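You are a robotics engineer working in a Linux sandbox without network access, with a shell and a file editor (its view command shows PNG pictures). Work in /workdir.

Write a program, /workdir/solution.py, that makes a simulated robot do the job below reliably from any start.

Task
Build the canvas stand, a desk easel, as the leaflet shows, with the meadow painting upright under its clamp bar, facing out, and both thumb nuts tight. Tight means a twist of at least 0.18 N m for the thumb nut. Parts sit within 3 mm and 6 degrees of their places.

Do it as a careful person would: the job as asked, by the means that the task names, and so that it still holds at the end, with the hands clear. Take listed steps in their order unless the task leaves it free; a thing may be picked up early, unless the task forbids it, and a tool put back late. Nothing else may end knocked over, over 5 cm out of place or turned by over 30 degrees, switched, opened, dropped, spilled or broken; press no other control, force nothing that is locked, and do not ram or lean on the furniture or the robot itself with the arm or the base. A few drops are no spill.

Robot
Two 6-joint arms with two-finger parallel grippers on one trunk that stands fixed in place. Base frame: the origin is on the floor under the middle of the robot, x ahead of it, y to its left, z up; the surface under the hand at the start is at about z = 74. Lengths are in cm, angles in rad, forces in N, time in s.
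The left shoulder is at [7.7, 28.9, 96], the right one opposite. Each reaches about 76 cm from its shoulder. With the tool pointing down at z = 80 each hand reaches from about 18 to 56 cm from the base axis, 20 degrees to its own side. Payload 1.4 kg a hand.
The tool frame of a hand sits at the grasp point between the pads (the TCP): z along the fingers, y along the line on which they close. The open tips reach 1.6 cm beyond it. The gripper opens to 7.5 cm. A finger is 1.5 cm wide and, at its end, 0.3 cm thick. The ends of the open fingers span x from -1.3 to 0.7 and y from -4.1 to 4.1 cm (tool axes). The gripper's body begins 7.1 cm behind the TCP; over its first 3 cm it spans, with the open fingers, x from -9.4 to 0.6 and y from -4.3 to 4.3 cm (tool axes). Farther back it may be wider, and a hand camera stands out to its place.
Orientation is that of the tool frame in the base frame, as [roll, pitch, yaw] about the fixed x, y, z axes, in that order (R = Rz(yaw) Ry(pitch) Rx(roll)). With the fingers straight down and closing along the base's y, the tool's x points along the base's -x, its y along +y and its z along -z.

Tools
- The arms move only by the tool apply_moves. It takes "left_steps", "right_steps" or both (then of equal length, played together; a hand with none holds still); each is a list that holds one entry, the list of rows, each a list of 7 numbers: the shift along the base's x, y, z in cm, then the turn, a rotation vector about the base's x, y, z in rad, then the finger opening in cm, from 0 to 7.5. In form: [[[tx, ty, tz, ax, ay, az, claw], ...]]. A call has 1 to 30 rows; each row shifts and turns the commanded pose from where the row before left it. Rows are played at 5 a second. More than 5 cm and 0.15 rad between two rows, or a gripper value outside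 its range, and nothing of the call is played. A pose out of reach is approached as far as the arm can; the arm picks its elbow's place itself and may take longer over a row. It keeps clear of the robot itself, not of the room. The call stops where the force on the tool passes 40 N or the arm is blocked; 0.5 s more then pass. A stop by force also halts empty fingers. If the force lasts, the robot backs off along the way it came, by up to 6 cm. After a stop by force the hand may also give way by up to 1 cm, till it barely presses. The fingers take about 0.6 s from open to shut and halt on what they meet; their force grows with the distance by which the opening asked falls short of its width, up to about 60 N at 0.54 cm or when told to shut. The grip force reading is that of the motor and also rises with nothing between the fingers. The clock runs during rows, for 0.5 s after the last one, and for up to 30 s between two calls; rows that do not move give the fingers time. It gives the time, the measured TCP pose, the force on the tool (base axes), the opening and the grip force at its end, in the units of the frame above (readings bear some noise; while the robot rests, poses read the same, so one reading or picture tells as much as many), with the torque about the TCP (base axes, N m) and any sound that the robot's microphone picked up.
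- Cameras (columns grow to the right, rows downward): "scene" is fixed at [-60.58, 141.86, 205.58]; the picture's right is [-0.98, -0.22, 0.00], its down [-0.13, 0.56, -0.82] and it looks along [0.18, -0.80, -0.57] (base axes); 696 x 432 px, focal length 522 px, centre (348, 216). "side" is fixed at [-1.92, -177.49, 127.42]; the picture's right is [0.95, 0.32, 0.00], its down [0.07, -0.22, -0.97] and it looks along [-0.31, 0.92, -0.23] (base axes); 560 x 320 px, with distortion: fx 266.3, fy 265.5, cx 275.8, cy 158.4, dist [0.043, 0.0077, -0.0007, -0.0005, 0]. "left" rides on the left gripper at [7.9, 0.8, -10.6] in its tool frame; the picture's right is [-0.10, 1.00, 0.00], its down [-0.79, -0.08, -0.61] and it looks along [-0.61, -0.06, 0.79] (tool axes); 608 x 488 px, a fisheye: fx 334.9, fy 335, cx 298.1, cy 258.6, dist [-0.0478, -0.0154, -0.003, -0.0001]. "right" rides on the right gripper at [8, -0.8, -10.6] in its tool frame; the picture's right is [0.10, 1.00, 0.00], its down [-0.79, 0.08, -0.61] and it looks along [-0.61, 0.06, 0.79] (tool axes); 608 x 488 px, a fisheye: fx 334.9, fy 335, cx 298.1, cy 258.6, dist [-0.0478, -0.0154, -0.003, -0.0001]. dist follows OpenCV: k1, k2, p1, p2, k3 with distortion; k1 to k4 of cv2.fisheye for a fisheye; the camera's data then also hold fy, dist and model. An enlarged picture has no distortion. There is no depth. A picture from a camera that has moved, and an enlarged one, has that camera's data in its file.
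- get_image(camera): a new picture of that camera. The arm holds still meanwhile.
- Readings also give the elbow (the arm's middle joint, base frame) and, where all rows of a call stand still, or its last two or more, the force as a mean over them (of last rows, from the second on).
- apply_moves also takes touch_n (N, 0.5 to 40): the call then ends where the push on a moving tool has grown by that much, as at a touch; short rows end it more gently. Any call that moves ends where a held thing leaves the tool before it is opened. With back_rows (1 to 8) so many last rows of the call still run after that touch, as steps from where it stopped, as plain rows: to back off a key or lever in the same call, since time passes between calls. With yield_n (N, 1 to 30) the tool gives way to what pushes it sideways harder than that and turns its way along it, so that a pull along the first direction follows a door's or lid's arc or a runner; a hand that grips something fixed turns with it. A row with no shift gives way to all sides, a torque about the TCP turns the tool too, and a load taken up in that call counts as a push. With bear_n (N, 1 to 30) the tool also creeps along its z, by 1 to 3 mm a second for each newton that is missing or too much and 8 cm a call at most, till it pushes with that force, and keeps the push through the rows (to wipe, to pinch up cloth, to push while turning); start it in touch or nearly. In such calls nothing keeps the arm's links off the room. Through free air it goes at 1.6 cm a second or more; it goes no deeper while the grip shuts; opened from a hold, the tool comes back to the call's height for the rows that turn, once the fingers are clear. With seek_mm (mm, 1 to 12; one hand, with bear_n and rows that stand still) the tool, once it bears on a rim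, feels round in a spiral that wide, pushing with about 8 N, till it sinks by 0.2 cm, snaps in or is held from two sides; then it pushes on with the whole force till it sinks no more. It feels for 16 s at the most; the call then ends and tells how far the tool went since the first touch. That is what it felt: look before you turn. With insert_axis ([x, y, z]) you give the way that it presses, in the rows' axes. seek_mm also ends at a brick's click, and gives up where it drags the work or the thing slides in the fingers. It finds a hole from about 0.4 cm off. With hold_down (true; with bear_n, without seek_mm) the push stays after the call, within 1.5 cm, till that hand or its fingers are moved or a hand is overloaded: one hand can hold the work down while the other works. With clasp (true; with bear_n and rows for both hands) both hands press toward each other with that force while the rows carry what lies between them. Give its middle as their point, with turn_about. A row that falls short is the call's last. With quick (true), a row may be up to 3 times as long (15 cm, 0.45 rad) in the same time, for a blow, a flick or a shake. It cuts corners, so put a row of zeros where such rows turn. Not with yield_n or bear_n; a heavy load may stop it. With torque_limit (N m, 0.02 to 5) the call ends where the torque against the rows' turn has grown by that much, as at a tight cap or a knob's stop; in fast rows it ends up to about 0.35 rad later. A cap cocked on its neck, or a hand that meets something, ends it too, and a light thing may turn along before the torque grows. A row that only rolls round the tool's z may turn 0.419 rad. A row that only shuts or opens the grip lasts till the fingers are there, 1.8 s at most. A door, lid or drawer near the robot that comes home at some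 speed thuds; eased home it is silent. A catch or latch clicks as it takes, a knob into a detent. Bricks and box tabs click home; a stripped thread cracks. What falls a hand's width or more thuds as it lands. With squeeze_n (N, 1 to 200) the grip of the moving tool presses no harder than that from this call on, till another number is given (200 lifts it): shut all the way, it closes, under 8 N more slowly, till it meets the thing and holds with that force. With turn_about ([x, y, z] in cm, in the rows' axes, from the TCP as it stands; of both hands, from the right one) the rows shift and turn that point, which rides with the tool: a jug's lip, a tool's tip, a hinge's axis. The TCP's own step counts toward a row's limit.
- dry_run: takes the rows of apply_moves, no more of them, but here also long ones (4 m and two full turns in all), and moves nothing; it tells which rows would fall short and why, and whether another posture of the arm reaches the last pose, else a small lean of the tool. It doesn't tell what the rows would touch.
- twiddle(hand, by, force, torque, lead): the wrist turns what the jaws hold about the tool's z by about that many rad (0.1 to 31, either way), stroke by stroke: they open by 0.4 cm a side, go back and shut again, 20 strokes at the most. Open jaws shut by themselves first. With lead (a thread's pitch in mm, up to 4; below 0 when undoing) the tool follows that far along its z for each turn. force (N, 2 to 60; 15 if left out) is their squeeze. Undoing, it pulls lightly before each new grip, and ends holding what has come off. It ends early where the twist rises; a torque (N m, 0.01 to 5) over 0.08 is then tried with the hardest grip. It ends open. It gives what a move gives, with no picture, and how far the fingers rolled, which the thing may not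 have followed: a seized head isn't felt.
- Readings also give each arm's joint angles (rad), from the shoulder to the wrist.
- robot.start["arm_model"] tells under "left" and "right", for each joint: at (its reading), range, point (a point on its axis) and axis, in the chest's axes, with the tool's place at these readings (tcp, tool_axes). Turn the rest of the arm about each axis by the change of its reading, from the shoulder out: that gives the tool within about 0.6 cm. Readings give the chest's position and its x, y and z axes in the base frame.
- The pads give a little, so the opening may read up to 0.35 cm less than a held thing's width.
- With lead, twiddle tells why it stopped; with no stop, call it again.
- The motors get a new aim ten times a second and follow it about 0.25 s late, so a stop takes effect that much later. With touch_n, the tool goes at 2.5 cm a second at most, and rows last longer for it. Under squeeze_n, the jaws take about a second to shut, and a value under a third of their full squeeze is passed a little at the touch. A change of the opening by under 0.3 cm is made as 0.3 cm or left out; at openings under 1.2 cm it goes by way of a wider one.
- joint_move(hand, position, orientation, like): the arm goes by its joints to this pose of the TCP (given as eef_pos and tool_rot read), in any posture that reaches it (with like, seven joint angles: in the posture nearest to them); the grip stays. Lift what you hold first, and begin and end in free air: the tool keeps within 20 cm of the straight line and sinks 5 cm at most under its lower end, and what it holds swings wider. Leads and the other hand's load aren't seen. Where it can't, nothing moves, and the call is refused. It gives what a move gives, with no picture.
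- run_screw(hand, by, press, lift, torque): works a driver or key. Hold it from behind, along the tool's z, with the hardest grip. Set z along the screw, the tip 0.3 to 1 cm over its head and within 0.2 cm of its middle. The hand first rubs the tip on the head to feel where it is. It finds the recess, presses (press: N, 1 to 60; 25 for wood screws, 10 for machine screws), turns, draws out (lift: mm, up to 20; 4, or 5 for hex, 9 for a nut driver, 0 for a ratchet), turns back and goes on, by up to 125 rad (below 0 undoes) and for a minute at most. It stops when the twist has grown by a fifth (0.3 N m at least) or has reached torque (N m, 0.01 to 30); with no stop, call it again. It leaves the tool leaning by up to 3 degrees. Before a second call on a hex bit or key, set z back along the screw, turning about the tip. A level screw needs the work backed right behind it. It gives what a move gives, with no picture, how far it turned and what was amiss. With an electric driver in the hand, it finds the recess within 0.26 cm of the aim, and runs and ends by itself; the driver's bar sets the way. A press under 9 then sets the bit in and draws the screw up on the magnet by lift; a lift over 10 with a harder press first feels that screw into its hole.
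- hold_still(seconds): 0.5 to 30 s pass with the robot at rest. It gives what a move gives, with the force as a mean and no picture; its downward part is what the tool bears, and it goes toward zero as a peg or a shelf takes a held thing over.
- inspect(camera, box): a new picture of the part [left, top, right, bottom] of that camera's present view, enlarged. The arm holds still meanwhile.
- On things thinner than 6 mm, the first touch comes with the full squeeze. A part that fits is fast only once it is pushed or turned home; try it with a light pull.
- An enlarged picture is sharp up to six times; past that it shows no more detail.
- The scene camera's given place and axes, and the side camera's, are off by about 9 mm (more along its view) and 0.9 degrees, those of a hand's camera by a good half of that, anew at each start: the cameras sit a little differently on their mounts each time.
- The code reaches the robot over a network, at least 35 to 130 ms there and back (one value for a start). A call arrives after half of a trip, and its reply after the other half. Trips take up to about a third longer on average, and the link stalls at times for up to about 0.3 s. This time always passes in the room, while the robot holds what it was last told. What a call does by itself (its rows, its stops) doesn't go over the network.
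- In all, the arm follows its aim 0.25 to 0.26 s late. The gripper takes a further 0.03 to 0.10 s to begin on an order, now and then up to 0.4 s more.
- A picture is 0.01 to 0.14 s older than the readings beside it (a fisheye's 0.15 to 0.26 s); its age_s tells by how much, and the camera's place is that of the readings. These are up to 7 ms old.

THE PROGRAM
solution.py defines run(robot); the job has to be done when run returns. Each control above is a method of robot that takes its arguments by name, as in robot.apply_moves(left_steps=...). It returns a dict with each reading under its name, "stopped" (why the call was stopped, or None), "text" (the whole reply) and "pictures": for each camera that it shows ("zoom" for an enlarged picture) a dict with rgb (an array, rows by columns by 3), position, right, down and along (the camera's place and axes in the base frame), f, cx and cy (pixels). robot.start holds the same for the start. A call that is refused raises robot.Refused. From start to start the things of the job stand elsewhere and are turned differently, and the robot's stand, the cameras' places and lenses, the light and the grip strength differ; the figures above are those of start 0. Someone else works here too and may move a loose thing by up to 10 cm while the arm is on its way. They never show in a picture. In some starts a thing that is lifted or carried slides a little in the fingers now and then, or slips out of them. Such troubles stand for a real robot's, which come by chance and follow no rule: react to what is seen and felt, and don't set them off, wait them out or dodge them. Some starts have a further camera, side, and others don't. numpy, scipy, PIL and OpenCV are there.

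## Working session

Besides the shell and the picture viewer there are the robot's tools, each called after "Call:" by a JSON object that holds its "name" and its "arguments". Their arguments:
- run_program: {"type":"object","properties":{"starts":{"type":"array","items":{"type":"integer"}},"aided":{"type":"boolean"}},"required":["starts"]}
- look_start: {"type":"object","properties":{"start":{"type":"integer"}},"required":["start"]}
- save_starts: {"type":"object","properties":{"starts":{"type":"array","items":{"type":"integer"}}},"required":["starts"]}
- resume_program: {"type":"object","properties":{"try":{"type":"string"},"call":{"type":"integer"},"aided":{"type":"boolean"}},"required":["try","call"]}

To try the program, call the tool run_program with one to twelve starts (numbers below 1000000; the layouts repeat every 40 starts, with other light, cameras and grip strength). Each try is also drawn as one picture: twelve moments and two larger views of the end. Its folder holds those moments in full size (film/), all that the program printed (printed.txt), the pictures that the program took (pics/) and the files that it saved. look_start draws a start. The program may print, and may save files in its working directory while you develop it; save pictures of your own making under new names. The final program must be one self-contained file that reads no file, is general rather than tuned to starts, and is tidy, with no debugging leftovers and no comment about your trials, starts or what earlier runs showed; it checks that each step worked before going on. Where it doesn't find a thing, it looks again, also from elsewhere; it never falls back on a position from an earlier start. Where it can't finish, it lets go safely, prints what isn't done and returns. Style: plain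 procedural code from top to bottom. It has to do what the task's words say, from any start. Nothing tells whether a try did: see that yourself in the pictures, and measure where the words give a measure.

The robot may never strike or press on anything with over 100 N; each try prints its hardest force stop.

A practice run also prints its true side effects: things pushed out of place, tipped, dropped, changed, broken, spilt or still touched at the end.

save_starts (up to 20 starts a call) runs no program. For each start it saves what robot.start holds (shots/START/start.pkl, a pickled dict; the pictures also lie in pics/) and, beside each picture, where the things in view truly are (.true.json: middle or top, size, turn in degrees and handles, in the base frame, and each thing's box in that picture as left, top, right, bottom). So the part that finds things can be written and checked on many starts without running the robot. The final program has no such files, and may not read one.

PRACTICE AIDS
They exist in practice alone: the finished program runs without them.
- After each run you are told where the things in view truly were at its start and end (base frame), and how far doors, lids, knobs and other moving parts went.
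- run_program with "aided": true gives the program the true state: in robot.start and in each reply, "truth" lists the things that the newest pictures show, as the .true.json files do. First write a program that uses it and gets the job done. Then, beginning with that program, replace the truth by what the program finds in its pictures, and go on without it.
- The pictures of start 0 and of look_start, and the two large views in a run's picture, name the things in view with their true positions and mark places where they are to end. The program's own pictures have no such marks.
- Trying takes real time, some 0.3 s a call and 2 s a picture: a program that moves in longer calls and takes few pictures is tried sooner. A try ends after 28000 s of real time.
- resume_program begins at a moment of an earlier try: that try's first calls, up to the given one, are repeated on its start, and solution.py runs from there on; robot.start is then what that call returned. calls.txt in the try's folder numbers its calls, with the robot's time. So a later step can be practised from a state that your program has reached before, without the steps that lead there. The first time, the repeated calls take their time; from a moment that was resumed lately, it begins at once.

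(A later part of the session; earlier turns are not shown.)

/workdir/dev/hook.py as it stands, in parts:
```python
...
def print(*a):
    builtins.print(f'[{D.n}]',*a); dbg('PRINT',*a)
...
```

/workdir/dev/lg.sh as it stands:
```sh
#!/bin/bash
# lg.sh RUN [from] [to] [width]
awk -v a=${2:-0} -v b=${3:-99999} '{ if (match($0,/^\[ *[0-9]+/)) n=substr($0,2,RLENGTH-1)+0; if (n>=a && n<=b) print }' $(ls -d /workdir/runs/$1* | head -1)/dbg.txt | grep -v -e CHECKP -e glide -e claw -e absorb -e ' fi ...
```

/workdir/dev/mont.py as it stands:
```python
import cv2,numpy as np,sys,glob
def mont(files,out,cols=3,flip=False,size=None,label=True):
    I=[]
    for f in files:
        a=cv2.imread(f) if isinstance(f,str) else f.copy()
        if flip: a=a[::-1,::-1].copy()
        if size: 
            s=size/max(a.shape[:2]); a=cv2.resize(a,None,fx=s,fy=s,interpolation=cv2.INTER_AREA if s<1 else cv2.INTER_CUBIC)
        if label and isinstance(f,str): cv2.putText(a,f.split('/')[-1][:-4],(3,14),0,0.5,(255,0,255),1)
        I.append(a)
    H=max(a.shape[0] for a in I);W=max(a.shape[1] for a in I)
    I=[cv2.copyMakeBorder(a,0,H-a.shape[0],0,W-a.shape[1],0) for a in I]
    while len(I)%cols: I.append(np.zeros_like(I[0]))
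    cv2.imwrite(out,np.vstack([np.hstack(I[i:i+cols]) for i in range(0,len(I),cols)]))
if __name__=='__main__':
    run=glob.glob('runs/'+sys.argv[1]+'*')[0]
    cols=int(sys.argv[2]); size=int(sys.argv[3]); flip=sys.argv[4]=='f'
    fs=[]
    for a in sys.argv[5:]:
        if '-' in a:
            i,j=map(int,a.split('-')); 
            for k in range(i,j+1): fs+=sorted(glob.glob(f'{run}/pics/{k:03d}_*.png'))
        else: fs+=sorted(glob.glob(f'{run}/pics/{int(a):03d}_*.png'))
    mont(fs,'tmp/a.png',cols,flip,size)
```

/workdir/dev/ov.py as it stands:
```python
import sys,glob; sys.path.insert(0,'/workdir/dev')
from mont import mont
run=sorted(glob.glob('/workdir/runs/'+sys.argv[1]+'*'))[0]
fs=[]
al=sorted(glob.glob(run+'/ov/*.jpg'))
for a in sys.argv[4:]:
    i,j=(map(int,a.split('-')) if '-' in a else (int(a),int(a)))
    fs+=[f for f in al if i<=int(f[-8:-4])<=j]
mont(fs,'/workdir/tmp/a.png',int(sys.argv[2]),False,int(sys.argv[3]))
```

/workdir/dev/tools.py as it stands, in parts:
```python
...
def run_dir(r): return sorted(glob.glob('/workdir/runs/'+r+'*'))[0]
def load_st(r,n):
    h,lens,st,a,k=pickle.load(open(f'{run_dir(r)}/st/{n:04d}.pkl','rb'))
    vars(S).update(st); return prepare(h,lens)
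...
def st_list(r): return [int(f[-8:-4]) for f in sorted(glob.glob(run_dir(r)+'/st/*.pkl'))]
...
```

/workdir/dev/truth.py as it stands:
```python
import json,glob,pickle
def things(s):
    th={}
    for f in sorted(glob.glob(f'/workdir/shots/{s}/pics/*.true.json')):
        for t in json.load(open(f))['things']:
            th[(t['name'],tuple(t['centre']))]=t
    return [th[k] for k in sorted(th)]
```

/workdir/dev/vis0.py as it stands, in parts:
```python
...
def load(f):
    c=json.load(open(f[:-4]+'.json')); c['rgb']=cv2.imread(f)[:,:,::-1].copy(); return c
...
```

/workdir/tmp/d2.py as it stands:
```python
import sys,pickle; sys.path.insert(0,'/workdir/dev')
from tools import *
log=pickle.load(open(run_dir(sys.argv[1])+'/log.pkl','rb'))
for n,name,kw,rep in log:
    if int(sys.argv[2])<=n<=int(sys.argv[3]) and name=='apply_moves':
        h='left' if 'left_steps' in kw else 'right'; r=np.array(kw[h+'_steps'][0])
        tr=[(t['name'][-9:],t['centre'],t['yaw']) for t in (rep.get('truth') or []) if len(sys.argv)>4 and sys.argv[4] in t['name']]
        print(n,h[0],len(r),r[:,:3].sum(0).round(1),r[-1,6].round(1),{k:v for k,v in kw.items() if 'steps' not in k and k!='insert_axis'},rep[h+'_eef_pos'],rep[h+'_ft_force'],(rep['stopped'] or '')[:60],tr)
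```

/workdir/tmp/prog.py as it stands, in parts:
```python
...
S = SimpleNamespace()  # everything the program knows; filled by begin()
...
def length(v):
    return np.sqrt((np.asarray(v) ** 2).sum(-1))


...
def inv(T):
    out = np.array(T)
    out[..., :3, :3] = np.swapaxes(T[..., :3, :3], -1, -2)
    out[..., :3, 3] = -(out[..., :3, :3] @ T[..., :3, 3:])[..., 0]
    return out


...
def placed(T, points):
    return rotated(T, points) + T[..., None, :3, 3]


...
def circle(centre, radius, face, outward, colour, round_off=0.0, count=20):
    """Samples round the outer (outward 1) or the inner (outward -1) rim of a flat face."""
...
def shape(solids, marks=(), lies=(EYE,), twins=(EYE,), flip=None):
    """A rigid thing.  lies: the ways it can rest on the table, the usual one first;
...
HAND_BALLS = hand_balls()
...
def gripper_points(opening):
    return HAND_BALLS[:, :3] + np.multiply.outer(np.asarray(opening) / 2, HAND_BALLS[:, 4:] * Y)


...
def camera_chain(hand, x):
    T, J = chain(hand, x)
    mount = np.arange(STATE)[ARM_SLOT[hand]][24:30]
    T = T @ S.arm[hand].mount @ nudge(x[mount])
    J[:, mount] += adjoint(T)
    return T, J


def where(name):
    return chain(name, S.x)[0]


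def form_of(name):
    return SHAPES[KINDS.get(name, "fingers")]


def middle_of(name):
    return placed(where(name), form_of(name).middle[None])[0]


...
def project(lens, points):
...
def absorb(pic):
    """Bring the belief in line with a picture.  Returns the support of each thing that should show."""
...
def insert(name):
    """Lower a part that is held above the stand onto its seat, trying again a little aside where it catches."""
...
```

View /workdir/tmp/b.png

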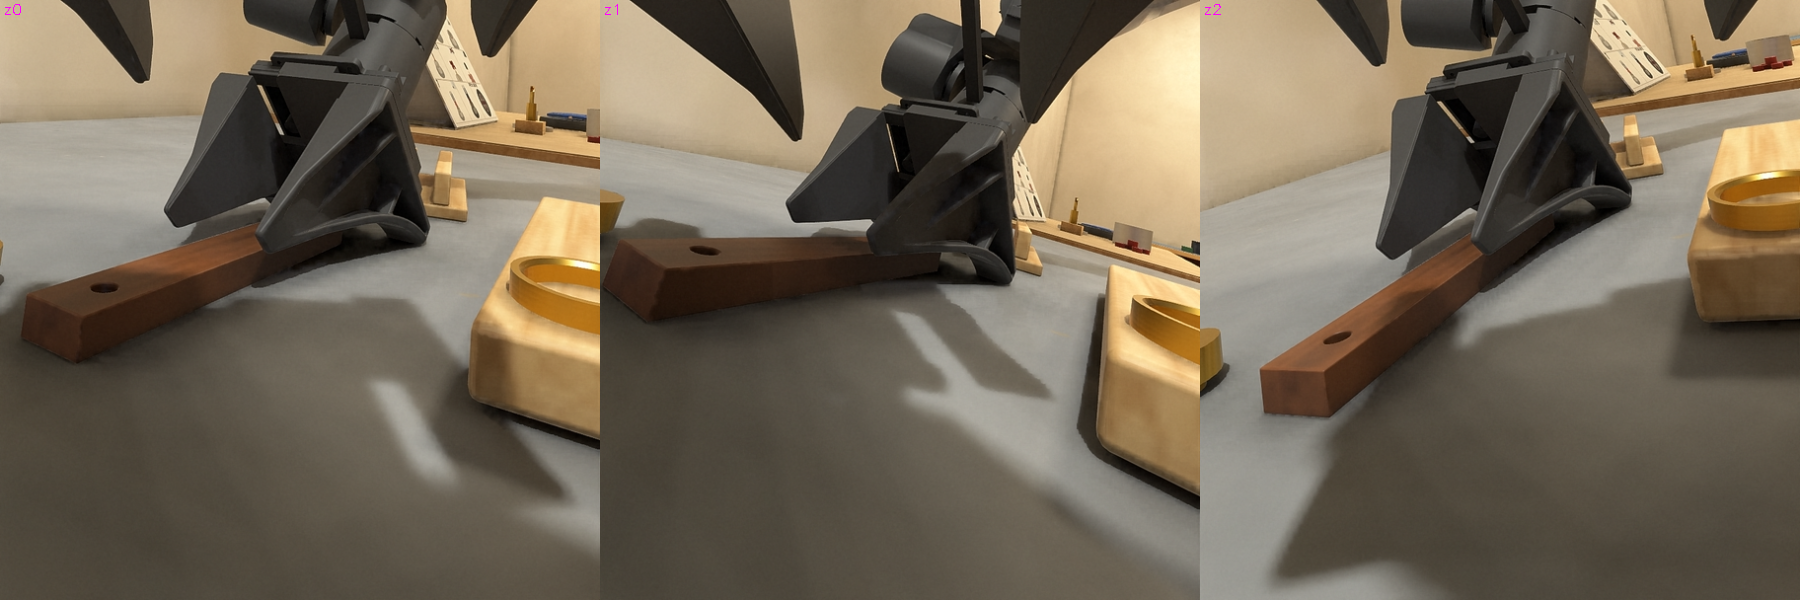

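```bash
cd /workdir; cat > tmp/g4.py <<'E'
import sys; sys.path.insert(0,'dev')
from tools import *
ims=[]
for n in st_list('026_start16'):
    pic=load_st('026_start16',n); G.absorb(pic)
    C=inv(camera_chain('left',S.x)[0])@where('right'); k=7
    im=cv2.resize(pic.lens['rgb'][:,:,::-1],None,fx=k,fy=k,interpolation=cv2.INTER_CUBIC); im=(255*(im/255)**0.6).astype(np.uint8)
    P=lambda p:((project(pic.lens,placed(C,np.array(p,float)))+.5)*k).astype(np.int32)
    side=np.sign(inv(C)[1,3]); y=side*2.1
    for x in np.arange(-10,2):
        for z in np.arange(-8,3): cv2.circle(im,tuple(P([[x,y,z]])[0].tolist()),2,(0,255,255) if (x%5 and z%5) else (0,0,255),-1)
    for s in (1,-1):
        cv2.polylines(im,[P([(0.6,s*2.1,1.6),(-1.2,s*2.1,1.6),(-1.6,s*2.1,.6),(-2.2,s*2.1,-.3),(-3.1,s*2.1,-1.3),(-4.2,s*2.1,-2.5),(-5.4,s*2.1,-3.7),(-6.7,s*2.1,-5),(-8,s*2.1,-6.2),(-9.4,s*2.1,-7.1)])],False,(255,0,255),1)
    c=P([(-4,0,-3)])[0]; ims.append(im[c[1]-450:c[1]+450,c[0]-450:c[0]+450][::-1,::-1]); print(n,inv(C)[:3,3], where('right')[:3,3])
mont(ims[:2],'tmp/b.png',2)
E
python3 tmp/g4.py
```

```text
653 [ 18.246 -14.489  10.27 ] [58.695 -6.015 76.654]
656 [ 11.872 -11.015   8.994] [58.693 -6.094 76.607]
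659 [ 18.628 -14.921  11.114] [58.694 -6.093 76.605]
```

View /workdir/tmp/b.png

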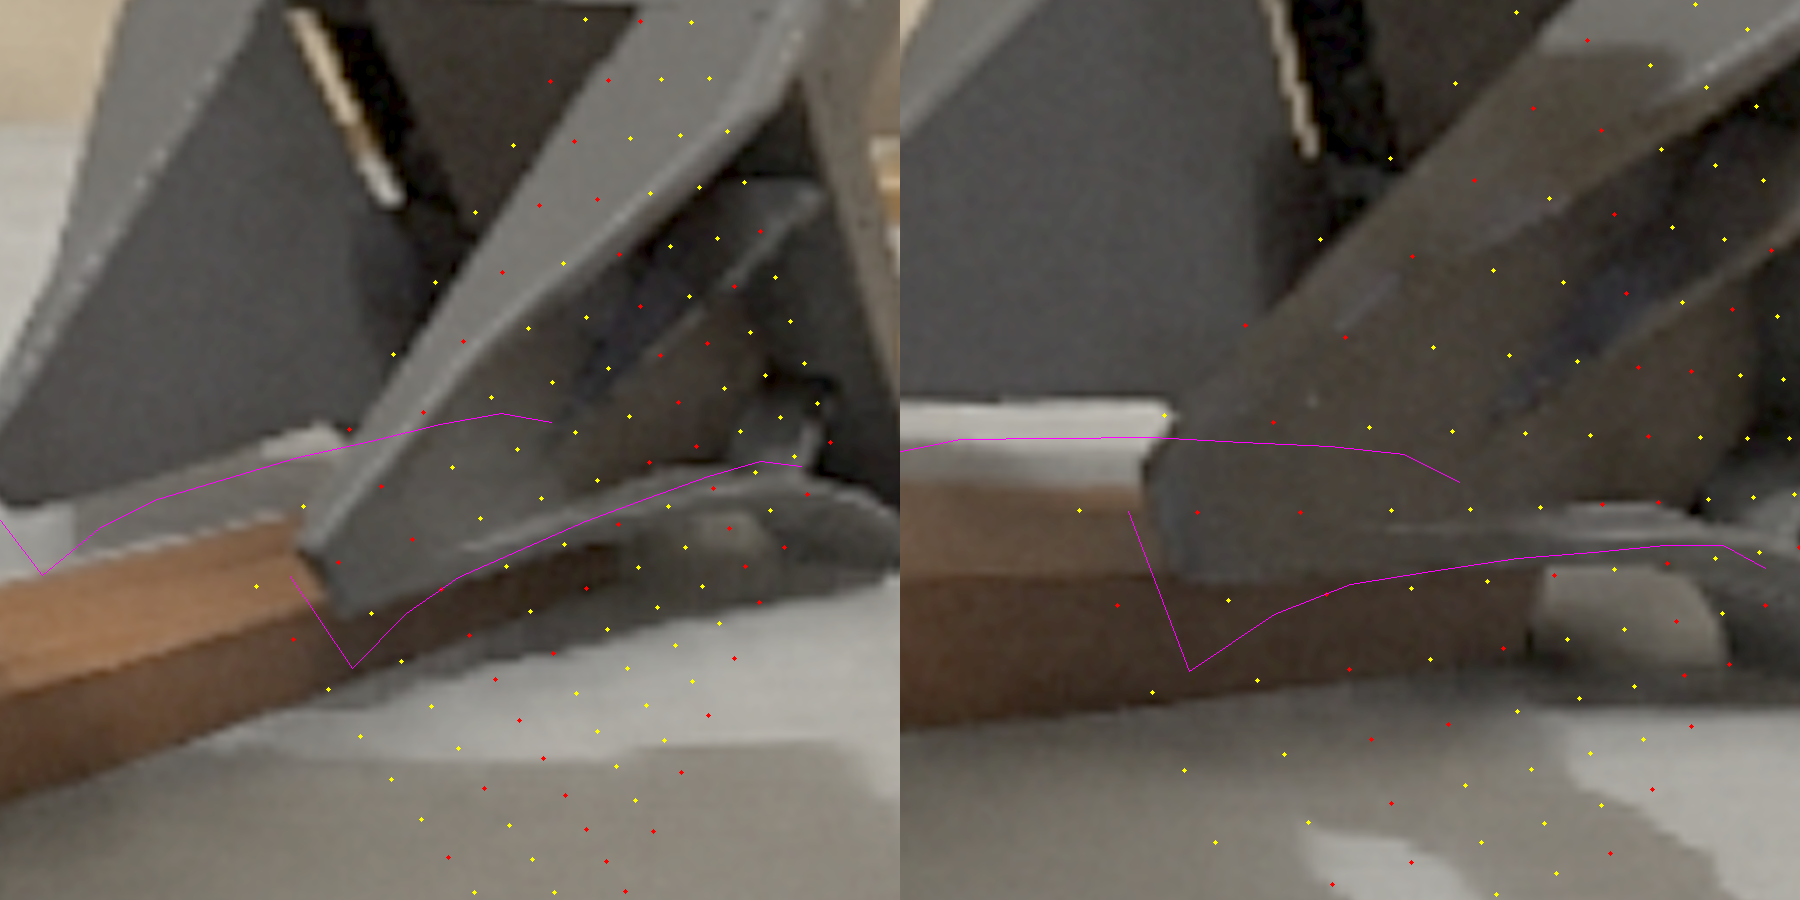

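```bash
cd /workdir; cat > tmp/g4.py <<'E'
import sys; sys.path.insert(0,'dev')
from tools import *
ims=[]
for n in st_list('026_start16'):
    pic=load_st('026_start16',n); G.absorb(pic)
    cam=camera_chain('left',S.x)[0]; C=inv(cam)@where('right'); k=4
    im=cv2.resize(pic.lens['rgb'][:,:,::-1],None,fx=k,fy=k,interpolation=cv2.INTER_CUBIC); im=(255*(im/255)**0.6).astype(np.uint8)
    P=lambda p:((project(pic.lens,placed(C,np.array(p,float)))+.5)*k).astype(np.int32)
    # grid on the table plane, labelled by tool coordinates
    for y in (-3,-4,-5,-6):
        for x in (-8,-9,-10,-11):
            T=where('right'); z=(74-T[2,3]-T[2,0]*x-T[2,1]*y)/T[2,2]
            cv2.circle(im,tuple(P([[x,y,z]])[0].tolist()),2,(0,255,255) if (x!=-10 and y!=-5) else (0,0,255),-1)
            if y==-5: print(x,y,round(z,2))
    b=gripper_points(4.2)
    for q,r in zip(b[42:],HAND_BALLS[42:,3]):
        if q[1]<0 and q[0]<-6:
            c=P([q])[0]; cv2.circle(im,tuple(c.tolist()),int(k*335*r/length(placed(C,q[None])[0])),(255,0,255),1)
    c=P([(-5,-1,-4)])[0]; ims.append(im[c[1]-400:c[1]+400,c[0]-450:c[0]+450][::-1,::-1])
mont(ims[:2],'tmp/b.png',2)
E
python3 tmp/g4.py | head -4
```

```text
-8 -5 -4.14
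-9 -5 -5.13
-10 -5 -6.12
-11 -5 -7.11
```

View /workdir/tmp/b.png

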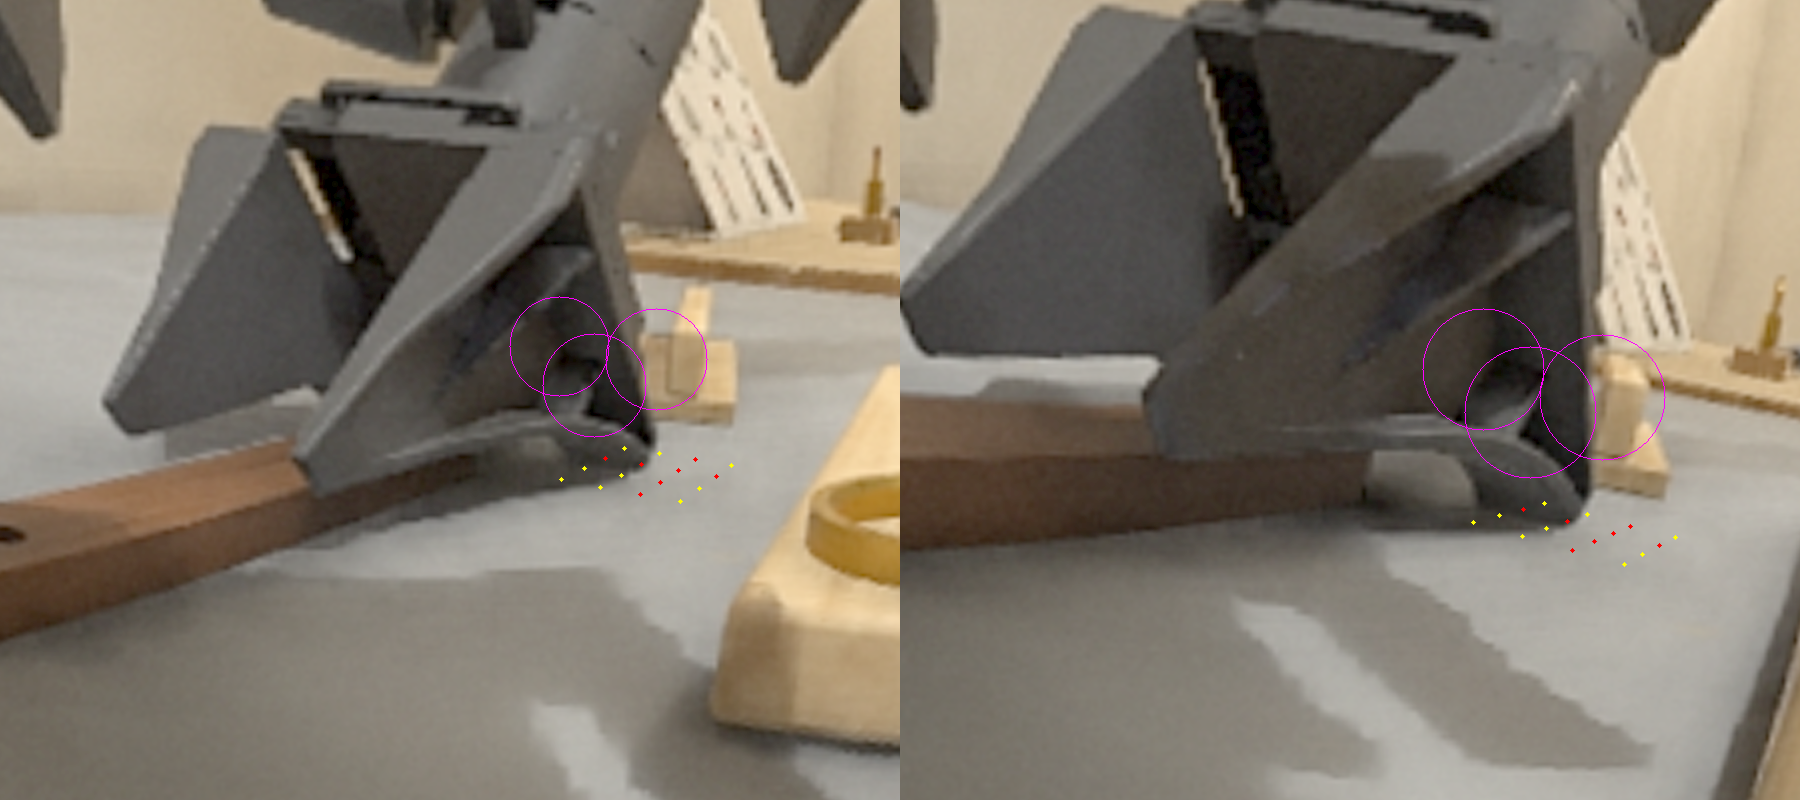

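```bash
cd /workdir; bash dev/lg.sh 024_start14 225 245 | cut -c1-130 | head; bash dev/lg.sh 024_start14 560 900 | grep -v -e line_up -e '   sink' -e ' view' | cut -c1-130 | head -70
```

```text
[ 228  324.0]    line_up [0.19 0.15 4.31]
[ 229  326.4]    line_up [ 0.19 -0.09  4.24]
[ 230  327.4]    line_up [ 0.13 -0.12  4.26]
[ 231  328.3]    line_up [ 0.13 -0.08  3.99]
[ 232  329.3]    line_up [-0.07 -0.11  3.94]
[ 233  330.5]    sink 3.54 lag 0.16 push -0.8 [-0.26 -0.14  3.71] [-1.0, 0.3, 1.0]
[ 234  331.7]    sink 3.14 lag 0.51 push -0.1 [-0.46 -0.45  3.65] [-1.0, 0.7, 1.8]
[ 235  332.9]    sink 2.74 lag 0.77 push 1.2 [-0.49 -0.31  3.51] [-0.2, 0.2, 3.2]
[ 236  334.1]    sink 2.34 lag 1.22 push -0.0 [-0.61 -0.25  3.56] [-1.0, 1.2, 1.9]
[ 239  335.1]    after sink [-0.54 -0.23  3.75]
[ 576  795.7]    after sink [ 0.14 -0.01  0.06  0.14 -0.17  0.1 ]
[ 579  801.4] < mount head rail  58.2s
[ 579  801.4] > mount nut 1
[ 579  801.4] > take right nut 1 0
[ 593  833.1] < post_watcher nut 1 True 5.2s
[ 607  843.9]    after sink [-0.07  0.02  0.59]
[ 610  849.5] < mount nut 1  53.2s
[ 610  849.5] > screw nut 1
[ 658 1002.3] STOPPED apply_moves stopped in row 9 (right hand): the torque grew by the amount asked; the commanded pose is now th
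[ 663 1009.4] > tighten right nut 1 2.0
[ 670 1018.1] < tighten right nut 1 2.0 0.3814064781377375 18.4s
[ 673 1020.3] PRINT The nut 1 is tightened to about 0.38 N m.
[ 673 1020.3] < screw nut 1  195.3s
[ 673 1020.3] > mount nut 2
[ 673 1020.3] > drag nut 2
[ 685 1054.8] < drag nut 2  33.8s
[ 691 1068.4] > drag nut 2
[ 695 1089.0] < drag nut 2  21.3s
[ 707 1109.9] > drag nut 2
[ 720 1146.8] < drag nut 2  35.1s
[ 720 1146.8] > take right nut 2
[ 731 1162.6] < mount nut 2 TROUBLE no suitable grip was found for the nut 2
[ 731 1162.6] PRINT Setback: no suitable grip was found for the nut 2.
[ 731 1162.6] > mount nut 2
[ 731 1162.6] > put_down nut 2
[ 741 1181.3] > take right nut 2
[ 751 1197.8] > put_down nut 2
[ 760 1214.0] > take right nut 2 0
[ 775 1251.8] < post_watcher nut 2 True 6.5s
[ 790 1265.2]    after sink [ 0.11 -0.02  0.37]
[ 793 1270.0] > confirm nut 2 0.7
[ 802 1284.9] < confirm nut 2 0.7 True 12.3s
[ 802 1284.9] < mount nut 2  130.3s
[ 802 1284.9] > screw nut 2
[ 810 1303.3] > confirm nut 2 0.7113380154984554
[ 819 1315.3] < confirm nut 2 0.7113380154984554 True 11.3s
[ 819 1315.3] < screw nut 2 TROUBLE the nut 2 does not get tight
[ 819 1315.3] PRINT Setback: the nut 2 does not get tight.
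[ 819 1315.3] > screw nut 2
[ 827 1329.2] > confirm nut 2 0.7143068822484508
[ 833 1340.6] < confirm nut 2 0.7143068822484508 True 9.6s
[ 833 1340.6] < screw nut 2 TROUBLE the nut 2 does not get tight
[ 833 1340.6] PRINT Setback: the nut 2 does not get tight.
[ 833 1340.6] > screw nut 2
[ 840 1357.8] STOPPED apply_moves stopped in row 7 (right hand): the held thing left the tool; the commanded pose is now the measu
[ 847 1366.1] > confirm nut 2 0.649568298491161
[ 850 1370.5] < confirm nut 2 0.649568298491161 True 4.1s
[ 850 1370.5] < screw nut 2 TROUBLE the nut 2 does not get tight
[ 850 1370.5] PRINT Setback: the nut 2 does not get tight.
[ 850 1370.5] > screw nut 2
```

```bash
cd /workdir; awk '{ if (match($0,/^\[ *[0-9]+/)) n=substr($0,2,RLENGTH-1)+0; if (n>=786 && n<=812) print }' runs/024_start14/dbg.txt | grep -v -e find -e CHECKP -e discover -e view| sed 's/leaflet=[^ ]* //' | cut -c1-230; python3 tmp/d2.py 024_start14 789 812 "thumb nut" | cut -c1-200;  python3 dev/ov.py 024_start14 4 450 774-810
```

```text
[ 786 1263.2]    sink 0.53 lag 0.04 push -0.1 [-0.04  0.03  0.57] [-0.9, -0.4, -0.4]
[ 787 1264.2]    sink 0.4 lag 0.05 push 1.3 [-0.03  0.04  0.45] [-1.2, 0.9, 1.1]
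[ 789 1265.2] absorb left  base=0.82/0.05 painting=0.81/0.24 ledge=0.87/0.17 clamp bar=0.79/0.06 upright 1=0.57/0.05 upright 2=0.37/0.05 back rail=0.77/0.10 head rail=0.69/0.08 nut 1=0.67/0.10 rest=0.81/0.08 nut 2=0.69/0.08 0.5s
[ 790 1265.2] absorb right  base=0.78/0.15 ledge=0.89/0.12 clamp bar=0.47/0.14 back rail=0.36/0.12 head rail=0.67/0.08 rest=0.68/0.14 nut 2=0.26/0.03 0.5s
[ 790 1265.2]    after sink [ 0.11 -0.02  0.37]
[ 790 1265.2] > let_go nut 2 base
[ 791 1267.7]   claw right 3.79 -> 3.81 0.1
[ 792 1270.0]   glide right calls 1 err [0.02 0.06 0.04] [ 0.02 -0.27 -0.12] F [-1.8, -2.4, -1.3]
[ 793 1270.0] absorb right  base=0.79/0.12 ledge=0.89/0.14 clamp bar=0.41/0.10 back rail=0.06/0.10 head rail=0.73/0.13 nut 2=0.28/0.09 rest=0.70/0.15 cup=0.66/0.10 0.4s
[ 793 1270.0] < let_go nut 2 base  3.9s
[ 793 1270.0] > confirm nut 2 0.7
[ 794 1271.6]   claw right 7.50 -> 7.5 0.0
[ 796 1275.6] absorb right  base=0.76/0.15 painting=0.77/0.15 ledge=0.89/0.18 clamp bar=0.84/0.12 upright 1=0.77/0.11 upright 2=0.62/0.12 back rail=0.78/0.13 head rail=0.78/0.10 nut 1=0.83/0.07 nut 2=0.45/0.09 rest=0.70/0.21 cup=0
[ 797 1277.3]   claw right 7.50 -> 7.5 0.0
[ 799 1279.7] absorb right  base=0.74/0.12 painting=0.80/0.12 ledge=0.93/0.12 clamp bar=0.83/0.09 upright 1=0.68/0.10 upright 2=0.69/0.10 back rail=0.79/0.09 head rail=0.73/0.08 nut 1=0.72/0.07 nut 2=0.41/0.08 rest=0.59/0.16 cup=0
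[ 800 1281.5]   claw right 7.50 -> 7.5 0.1
[ 802 1284.9] absorb right  base=0.73/0.04 painting=0.60/0.02 ledge=0.90/0.03 clamp bar=0.88/0.02 upright 1=0.44/0.03 upright 2=0.69/0.02 back rail=0.85/0.03 head rail=0.79/0.02 nut 1=0.67/0.02 nut 2=0.48/0.01 rest=0.59/0.08 cup=0
[ 802 1284.9] < confirm nut 2 0.7 True 12.3s
[ 802 1284.9] < mount nut 2  130.3s
[ 802 1284.9] > screw nut 2
[ 803 1286.7]   claw right 4.40 -> 4.41 0.2
[ 806 1296.3] absorb right  base=0.72/0.18 painting=0.81/0.13 ledge=0.90/0.17 clamp bar=0.94/0.13 head rail=0.83/0.12 nut 1=0.59/0.13 nut 2=0.33/0.10 cup=0.54/0.16 0.4s
[ 807 1298.3]   glide right calls 1 err [0.   0.06 0.05] [-0.04 -0.13  0.03] F [-0.6, -0.1, 1.2]
[ 808 1301.1]   claw right 0.00 -> 1.5 15.7
[ 809 1302.1]   claw right 4.40 -> 4.38 0.0
[ 810 1303.3]   glide right calls 1 err [ 0.02  0.12 -0.13] [-0.01 -0.08 -0.29] F [-0.2, 0.6, -1.3]
[ 810 1303.3] > confirm nut 2 0.7113380154984554
[ 811 1304.3]   claw right 7.50 -> 7.5 0.2
791 r 1 [0. 0. 0.] 3.8 {'squeeze_n': 200} [31.74, -7.66, 100.42] [-0.6, -1.1, -0.4]  [('thumb nut', [31.8, -7.8, 98.9], 53.0), ('thumb nut', [36.4, -18.9, 98.9], -48.0)]
792 r 9 [-1.1 -0.2  4.9] 3.8 {} [30.7, -7.75, 105.31] [-1.8, -2.4, -1.3]  [('thumb nut', [31.8, -7.8, 98.9], 53.0), ('thumb nut', [36.4, -18.9, 98.9], -48.0)]
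794 r 1 [0. 0. 0.] 7.5 {'squeeze_n': 200} [30.73, -7.85, 105.28] [1.8, 1.3, 0.3]  [('thumb nut', [31.8, -7.8, 98.9], 53.0), ('thumb nut', [36.4, -18.9, 98.9], -48.0)]
795 r 17 [-1.4 -8.   5. ] 7.5 {} [29.31, -16.03, 110.09] [0.3, 1.2, 0.0]  [('thumb nut', [31.8, -7.8, 98.9], 53.0), ('thumb nut', [36.4, -18.9, 98.9], -48.0)]
797 r 1 [0. 0. 0.] 7.5 {'squeeze_n': 200} [29.32, -16.03, 110.09] [-1.0, -0.1, -0.5]  [('thumb nut', [31.8, -7.8, 98.9], 53.0), ('thumb nut', [36.4, -18.9, 98.9], -48.0)]
798 r 9 [-0.5 -1.4  0.1] 7.5 {} [28.81, -17.38, 110.28] [1.6, 1.0, 1.3]  [('thumb nut', [31.8, -7.8, 98.9], 53.0), ('thumb nut', [36.4, -18.9, 98.9], -48.0)]
800 r 1 [0. 0. 0.] 7.5 {'squeeze_n': 200} [28.81, -17.38, 110.28] [0.6, 0.3, 0.7]  [('thumb nut', [31.8, -7.8, 98.9], 53.0), ('thumb nut', [36.4, -18.9, 98.9], -48.0)]
801 r 14 [-3.5  6.8  1.1] 7.5 {} [25.19, -10.52, 111.48] [-1.0, -1.6, -1.9]  [('thumb nut', [31.8, -7.8, 98.9], 53.0), ('thumb nut', [36.4, -18.9, 98.9], -48.0)]
803 r 1 [0. 0. 0.] 4.4 {'squeeze_n': 200} [25.2, -10.52, 111.51] [0.0, -1.8, -2.0]  [('thumb nut', [31.8, -7.8, 98.9], 53.0), ('thumb nut', [36.4, -18.9, 98.9], -48.0)]
804 l 18 [ 0.7 34.8 -0.5] 7.5 {} [21.98, 39.44, 105.46] [0.3, -0.7, -1.5]  [('thumb nut', [31.8, -7.8, 98.9], 53.0), ('thumb nut', [36.4, -18.9, 98.9], -48.0)]
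805 r 23 [ 5.7  3.  -8.2] 4.4 {} [30.93, -7.78, 103.25] [0.5, -0.2, 1.1]  [('thumb nut', [31.8, -7.8, 98.9], 53.0), ('thumb nut', [36.4, -18.9, 98.9], -48.0)]
807 r 4 [ 0.5  0.3 -2.3] 4.4 {} [31.43, -7.35, 100.94] [-0.6, -0.1, 1.2]  [('thumb nut', [31.8, -7.8, 98.9], 53.0), ('thumb nut', [36.4, -18.9, 98.9], -48.0)]
808 r 1 [0. 0. 0.] 0.0 {'squeeze_n': 12} [31.38, -7.34, 100.88] [-0.3, -1.1, -0.7]  [('thumb nut', [31.8, -7.7, 98.9], 51.0), ('thumb nut', [36.4, -18.9, 98.9], -48.0)]
809 r 1 [0. 0. 0.] 4.4 {'squeeze_n': 200} [31.38, -7.34, 100.88] [0.6, -0.3, 0.0]  [('thumb nut', [31.8, -7.7, 98.9], 51.0), ('thumb nut', [36.4, -18.9, 98.9], -48.0)]
810 r 3 [-0.6 -0.3  2.9] 4.4 {} [30.86, -7.49, 103.61] [-0.2, 0.6, -1.3]  [('thumb nut', [31.8, -7.7, 98.9], 51.0), ('thumb nut', [36.4, -18.9, 98.9], -48.0)]
811 r 1 [0. 0. 0.] 7.5 {'squeeze_n': 200} [30.91, -7.54, 103.61] [0.6, 0.1, 0.1]  [('thumb nut', [31.8, -7.7, 98.9], 51.0), ('thumb nut', [36.4, -18.9, 98.9], -48.0)]
812 r 17 [-8.5  1.2  6. ] 7.5 {} [22.3, -6.23, 109.75] [0.6, -2.0, -1.8]  [('thumb nut', [31.8, -7.7, 98.9], 51.0), ('thumb nut', [36.4, -18.9, 98.9], -48.0)]
```

View /workdir/tmp/a.png

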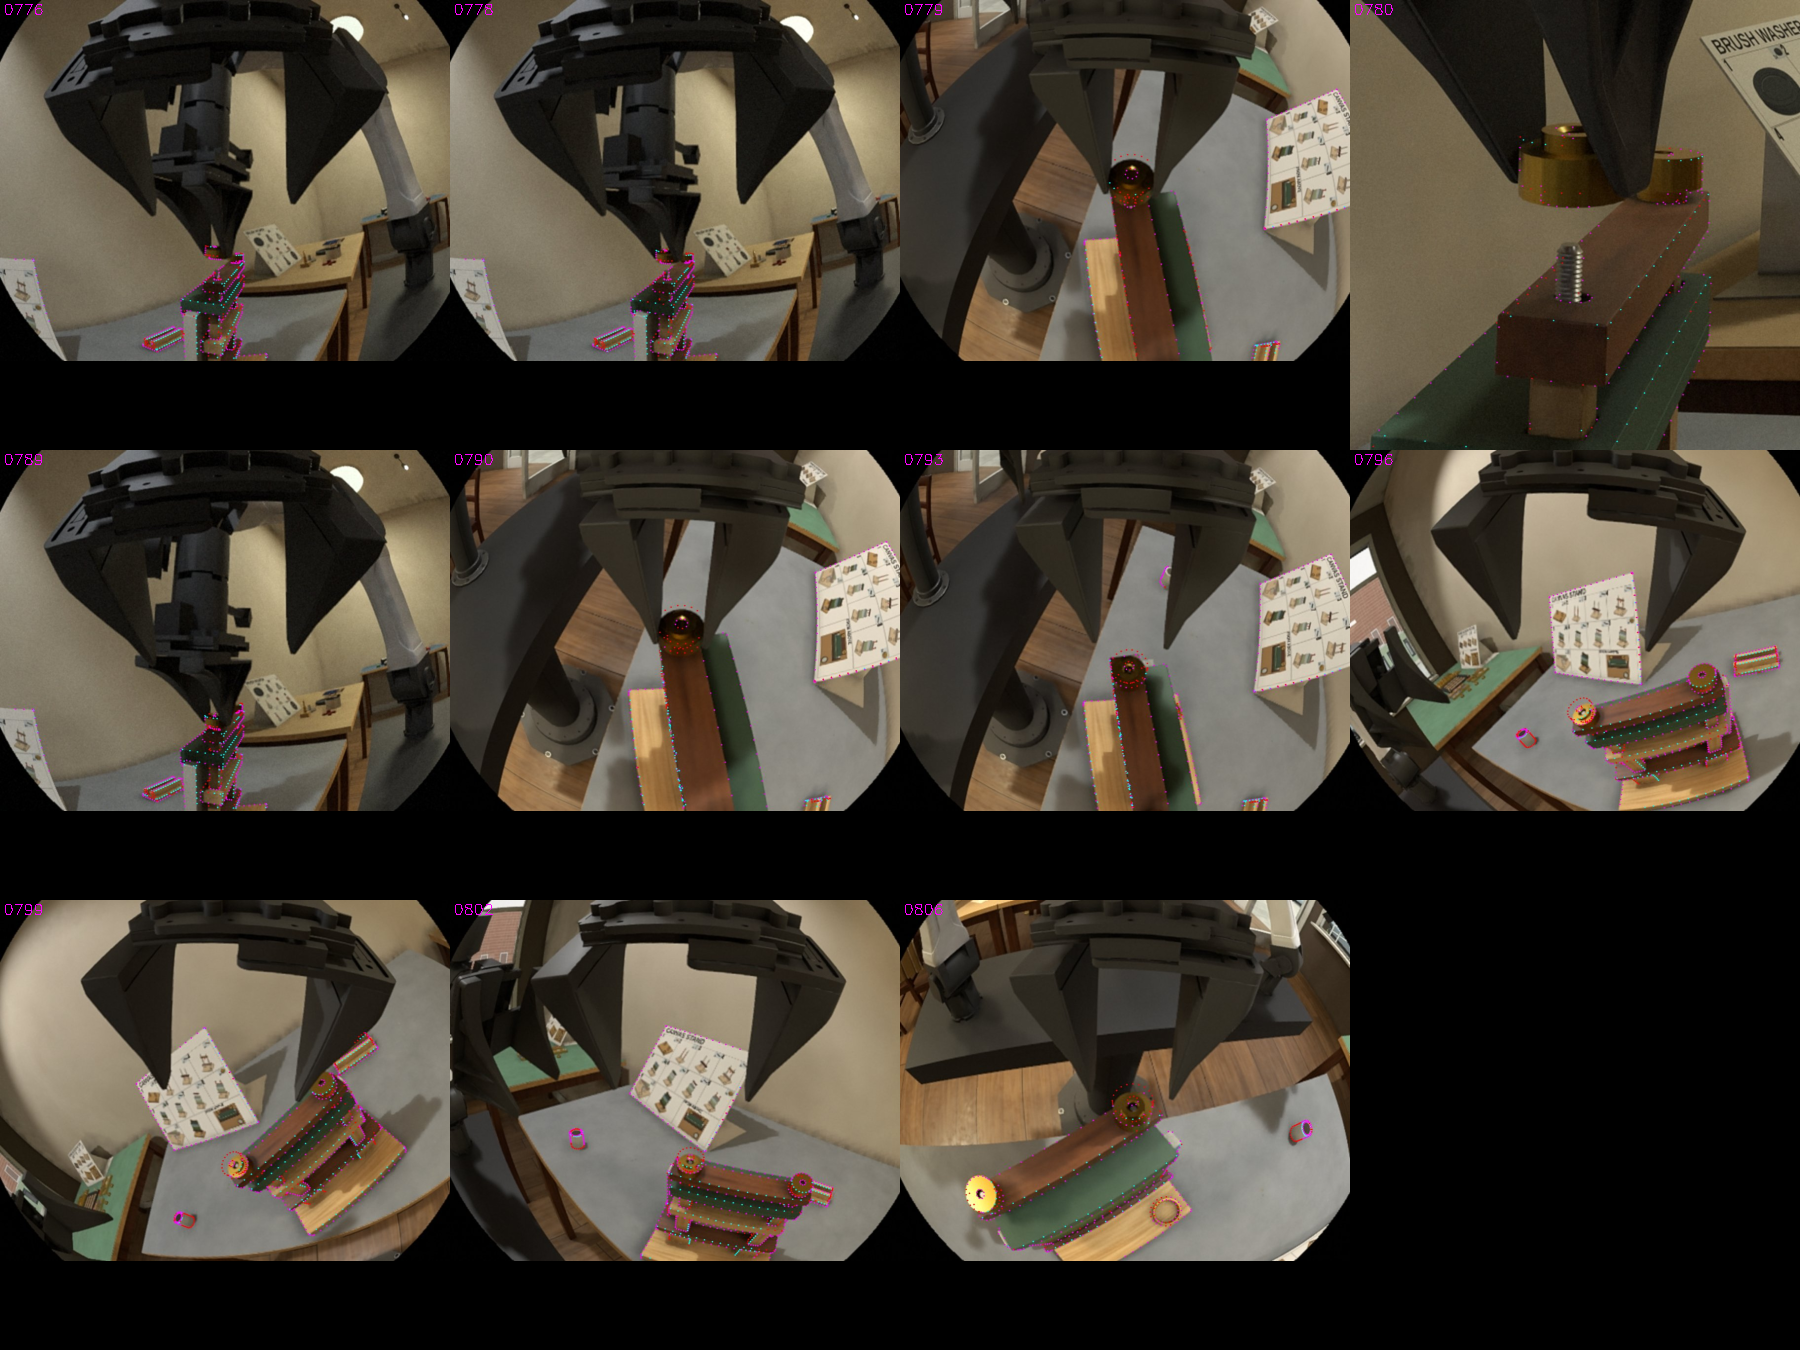

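```bash
cd /workdir; cat > dev/crop.py <<'E'
# crop.py RUN NAME from to [cols] : enlarged crops round a thing (before absorb), no overlay
import sys; sys.path.insert(0,'/workdir/dev')
from tools import *
r,name,a,b=sys.argv[1],sys.argv[2],int(sys.argv[3]),int(sys.argv[4]); ims=[]
for n in st_list(r):
    if not a<=n<=b: continue
    h,lens,st,_,_=pickle.load(open(f'{run_dir(r)}/st/{n:04d}.pkl','rb')); vars(S).update(st)
    if name not in S.things: continue
    p=placed(inv(camera_chain(h,S.x)[0]),middle_of(name)[None])[0]; u=project(lens,p); w=max(20,lens['f']*2.3*form_of(name).reach/length(p))
    if p[2]<0 or not(0<u[0]<lens['rgb'].shape[1] and 0<u[1]<lens['rgb'].shape[0]): continue
    im=cv2.warpAffine(lens['rgb'][:,:,::-1],np.array([[-110/w,0,110+u[0]*110/w],[0,-110/w,110+u[1]*110/w]]),(220,220),flags=cv2.INTER_CUBIC)
    im=(255*(im/255)**0.75).astype(np.uint8)
    cv2.putText(im,f'{n} {h[0]} up={where(name)[2,2]:.1f}',(2,14),0,0.5,(255,0,255),1); ims.append(im)
mont(ims,'/workdir/tmp/b.png',int(sys.argv[5]) if len(sys.argv)>5 else 7)
E
python3 dev/crop.py 024_start14 "nut 2" 673 775; python3 tmp/d2.py 024_start14 676 720 "thumb nut" | sed "s/, ('thumb nut', \[36.4.*//; s/{'squeeze_n': 200}//" | cut -c1-150
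```

```text
677 l 1 [0. 0. 0.] 0.0  [68.53, -1.05, 79.76] [-3.1, 3.6, 1.1]  [('thumb nut', [69.5, -1.2, 74.7], -109.0)
678 l 9 [ 0.3 -0.1 -3.1] 0.0 {} [68.83, -1.07, 76.51] [-4.5, 2.2, 1.3]  [('thumb nut', [69.5, -1.2, 74.7], -109.0)
679 l 2 [ 0.  -0.1  0.2] 0.0 {} [68.93, -1.18, 76.74] [-3.1, 2.4, 1.2]  [('thumb nut', [69.5, -1.2, 74.7], -109.0)
680 l 8 [0. 0. 0.] 0.0 {'bear_n': 2} [69.36, -1.4, 76.25] [-1.4, 0.7, 3.7]  [('thumb nut', [69.9, -1.4, 74.9], -110.0)
681 l 18 [-4.5 -0.3 -0. ] 0.0 {'bear_n': 2} [65.78, -2.05, 74.58] [-0.3, 1.5, 6.2]  [('thumb nut', [68.3, -2.0, 75.3], -69.0)
682 l 9 [-0.   0.   5.5] 0.0 {} [64.42, -1.42, 77.19] [2.0, -1.5, -1.4]  [('thumb nut', [68.3, -2.0, 75.3], -69.0)
683 l 3 [-0.   0.   2.9] 0.0 {} [64.43, -1.35, 80.1] [2.5, -1.9, -2.0]  [('thumb nut', [68.3, -2.0, 75.3], -69.0)
684 l 1 [0. 0. 0.] 2.5  [64.38, -1.34, 80.04] [2.1, -1.4, -2.3]  [('thumb nut', [68.3, -2.0, 75.3], -69.0)
686 r 1 [0. 0. 0.] 7.5  [35.7, -18.94, 103.15] [-1.3, -0.2, -1.6]  [('thumb nut', [68.3, -2.0, 75.3], -69.0)
687 r 24 [18.5 -1.7 -3.6] 7.5 {} [54.2, -20.63, 99.52] [-4.9, 1.1, -2.3]  [('thumb nut', [68.3, -2.0, 75.3], -69.0)
689 r 1 [0. 0. 0.] 7.5  [54.2, -20.63, 99.52] [-3.4, 1.6, -0.6]  [('thumb nut', [68.3, -2.0, 75.3], -69.0)
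690 r 20 [-3.6  9.2 -3. ] 7.5 {} [50.52, -11.49, 96.27] [2.8, 0.8, -0.3]  [('thumb nut', [68.3, -2.0, 75.3], -69.0)
692 r 1 [0. 0. 0.] 2.5  [50.51, -11.5, 96.3] [2.6, 0.8, 1.3]  [('thumb nut', [68.3, -2.0, 75.3], -69.0)
693 l 25 [-42.6  40.7  25.3] 2.5 {} [21.73, 39.26, 105.66] [0.0, -0.3, 1.5]  [('thumb nut', [68.3, -2.0, 75.3], -69.0)
694 r 12 [ 17.2   9.7 -15.1] 2.5 {} [67.75, -1.87, 81.39] [-4.6, -2.0, 1.1]  [('thumb nut', [68.3, -2.0, 75.3], -69.0)
696 l 1 [0. 0. 0.] 7.5  [21.71, 39.14, 105.6] [0.2, 0.3, -0.6]  [('thumb nut', [68.3, -2.0, 75.3], -69.0)
697 l 17 [ 25.6 -30.2  -6.8] 7.5 {} [47.15, 9.06, 98.77] [-2.0, 1.7, -1.0]  [('thumb nut', [68.3, -2.0, 75.3], -69.0)
699 l 1 [0. 0. 0.] 7.5  [47.16, 9.05, 98.78] [-2.5, 1.5, -1.5]  [('thumb nut', [68.3, -2.0, 75.3], -69.0)
700 l 9 [ 8.  -2.6 -8. ] 7.5 {} [55.31, 6.44, 90.77] [-0.7, 0.7, 0.3]  [('thumb nut', [68.3, -2.0, 75.3], -69.0)
702 l 1 [0. 0. 0.] 7.5  [55.31, 6.45, 90.76] [-2.4, 0.8, 0.2]  [('thumb nut', [68.3, -2.0, 75.3], -69.0)
703 l 11 [ 4.9 10.4  7.3] 7.5 {} [60.21, 16.78, 98.07] [-5.4, 0.2, -1.2]  [('thumb nut', [68.3, -2.0, 75.3], -69.0)
705 l 1 [0. 0. 0.] 7.5  [60.22, 16.78, 98.07] [-4.8, 0.0, -1.0]  [('thumb nut', [68.3, -2.0, 75.3], -69.0)
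706 l 14 [-16.5 -10.1  -2.6] 7.5 {} [43.64, 6.62, 95.22] [1.2, -2.0, 0.2]  [('thumb nut', [68.3, -2.0, 75.3], -69.0)
708 r 1 [0. 0. 0.] 2.5  [67.76, -1.86, 81.33] [-0.4, -0.1, 0.8]  [('thumb nut', [68.3, -2.0, 75.3], -69.0)
709 r 23 [-0.1 -0.5 -0.1] 2.5 {} [67.6, -2.12, 81.44] [0.6, 0.7, 0.6]  [('thumb nut', [68.3, -2.0, 75.3], -69.0)
711 r 1 [0. 0. 0.] 0.0  [67.5, -2.21, 81.25] [2.6, 1.3, 0.5]  [('thumb nut', [68.3, -2.0, 75.3], -69.0)
712 r 10 [ 0.1 -0.1 -3.9] 0.0 {} [68.03, -2.14, 77.89] [-4.3, -1.3, 1.3]  [('thumb nut', [68.3, -2.0, 75.3], -66.0)
713 r 2 [-0.4 -0.1 -0.5] 0.0 {} [68.05, -2.13, 77.87] [-1.7, -0.3, 2.5]  [('thumb nut', [68.3, -2.0, 75.3], -68.0)
714 r 8 [0. 0. 0.] 0.0 {'bear_n': 2} [68.17, -2.05, 77.73] [-4.0, -1.1, 4.7]  [('thumb nut', [68.4, -1.9, 75.3], -72.0)
715 r 14 [-3.2 -0.4 -0. ] 0.0 {'bear_n': 2} [66.18, -2.09, 77.67] [1.9, 1.1, 6.2]  [('thumb nut', [67.5, -2.1, 75.5], -42.0)
716 r 9 [-1.2 -0.4 -0. ] 0.0 {'bear_n': 2} [63.71, -3.03, 75.4] [-7.7, -3.4, 7.6]  []
717 r 9 [1.3 0.6 0. ] 0.0 {'bear_n': 2} [64.53, -2.65, 75.61] [-4.2, -2.2, 2.5]  [('thumb nut', [67.2, -2.2, 74.7], -28.0)
718 r 9 [-0.  -0.   5.5] 0.0 {} [64.3, -2.83, 80.31] [0.7, -0.3, -1.8]  [('thumb nut', [67.2, -2.2, 74.7], -28.0)
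719 r 1 [0. 0. 0.] 2.5  [64.16, -2.8, 80.24] [3.2, 1.6, -1.7]  [('thumb nut', [67.2, -2.2, 74.7], -28.0)
```

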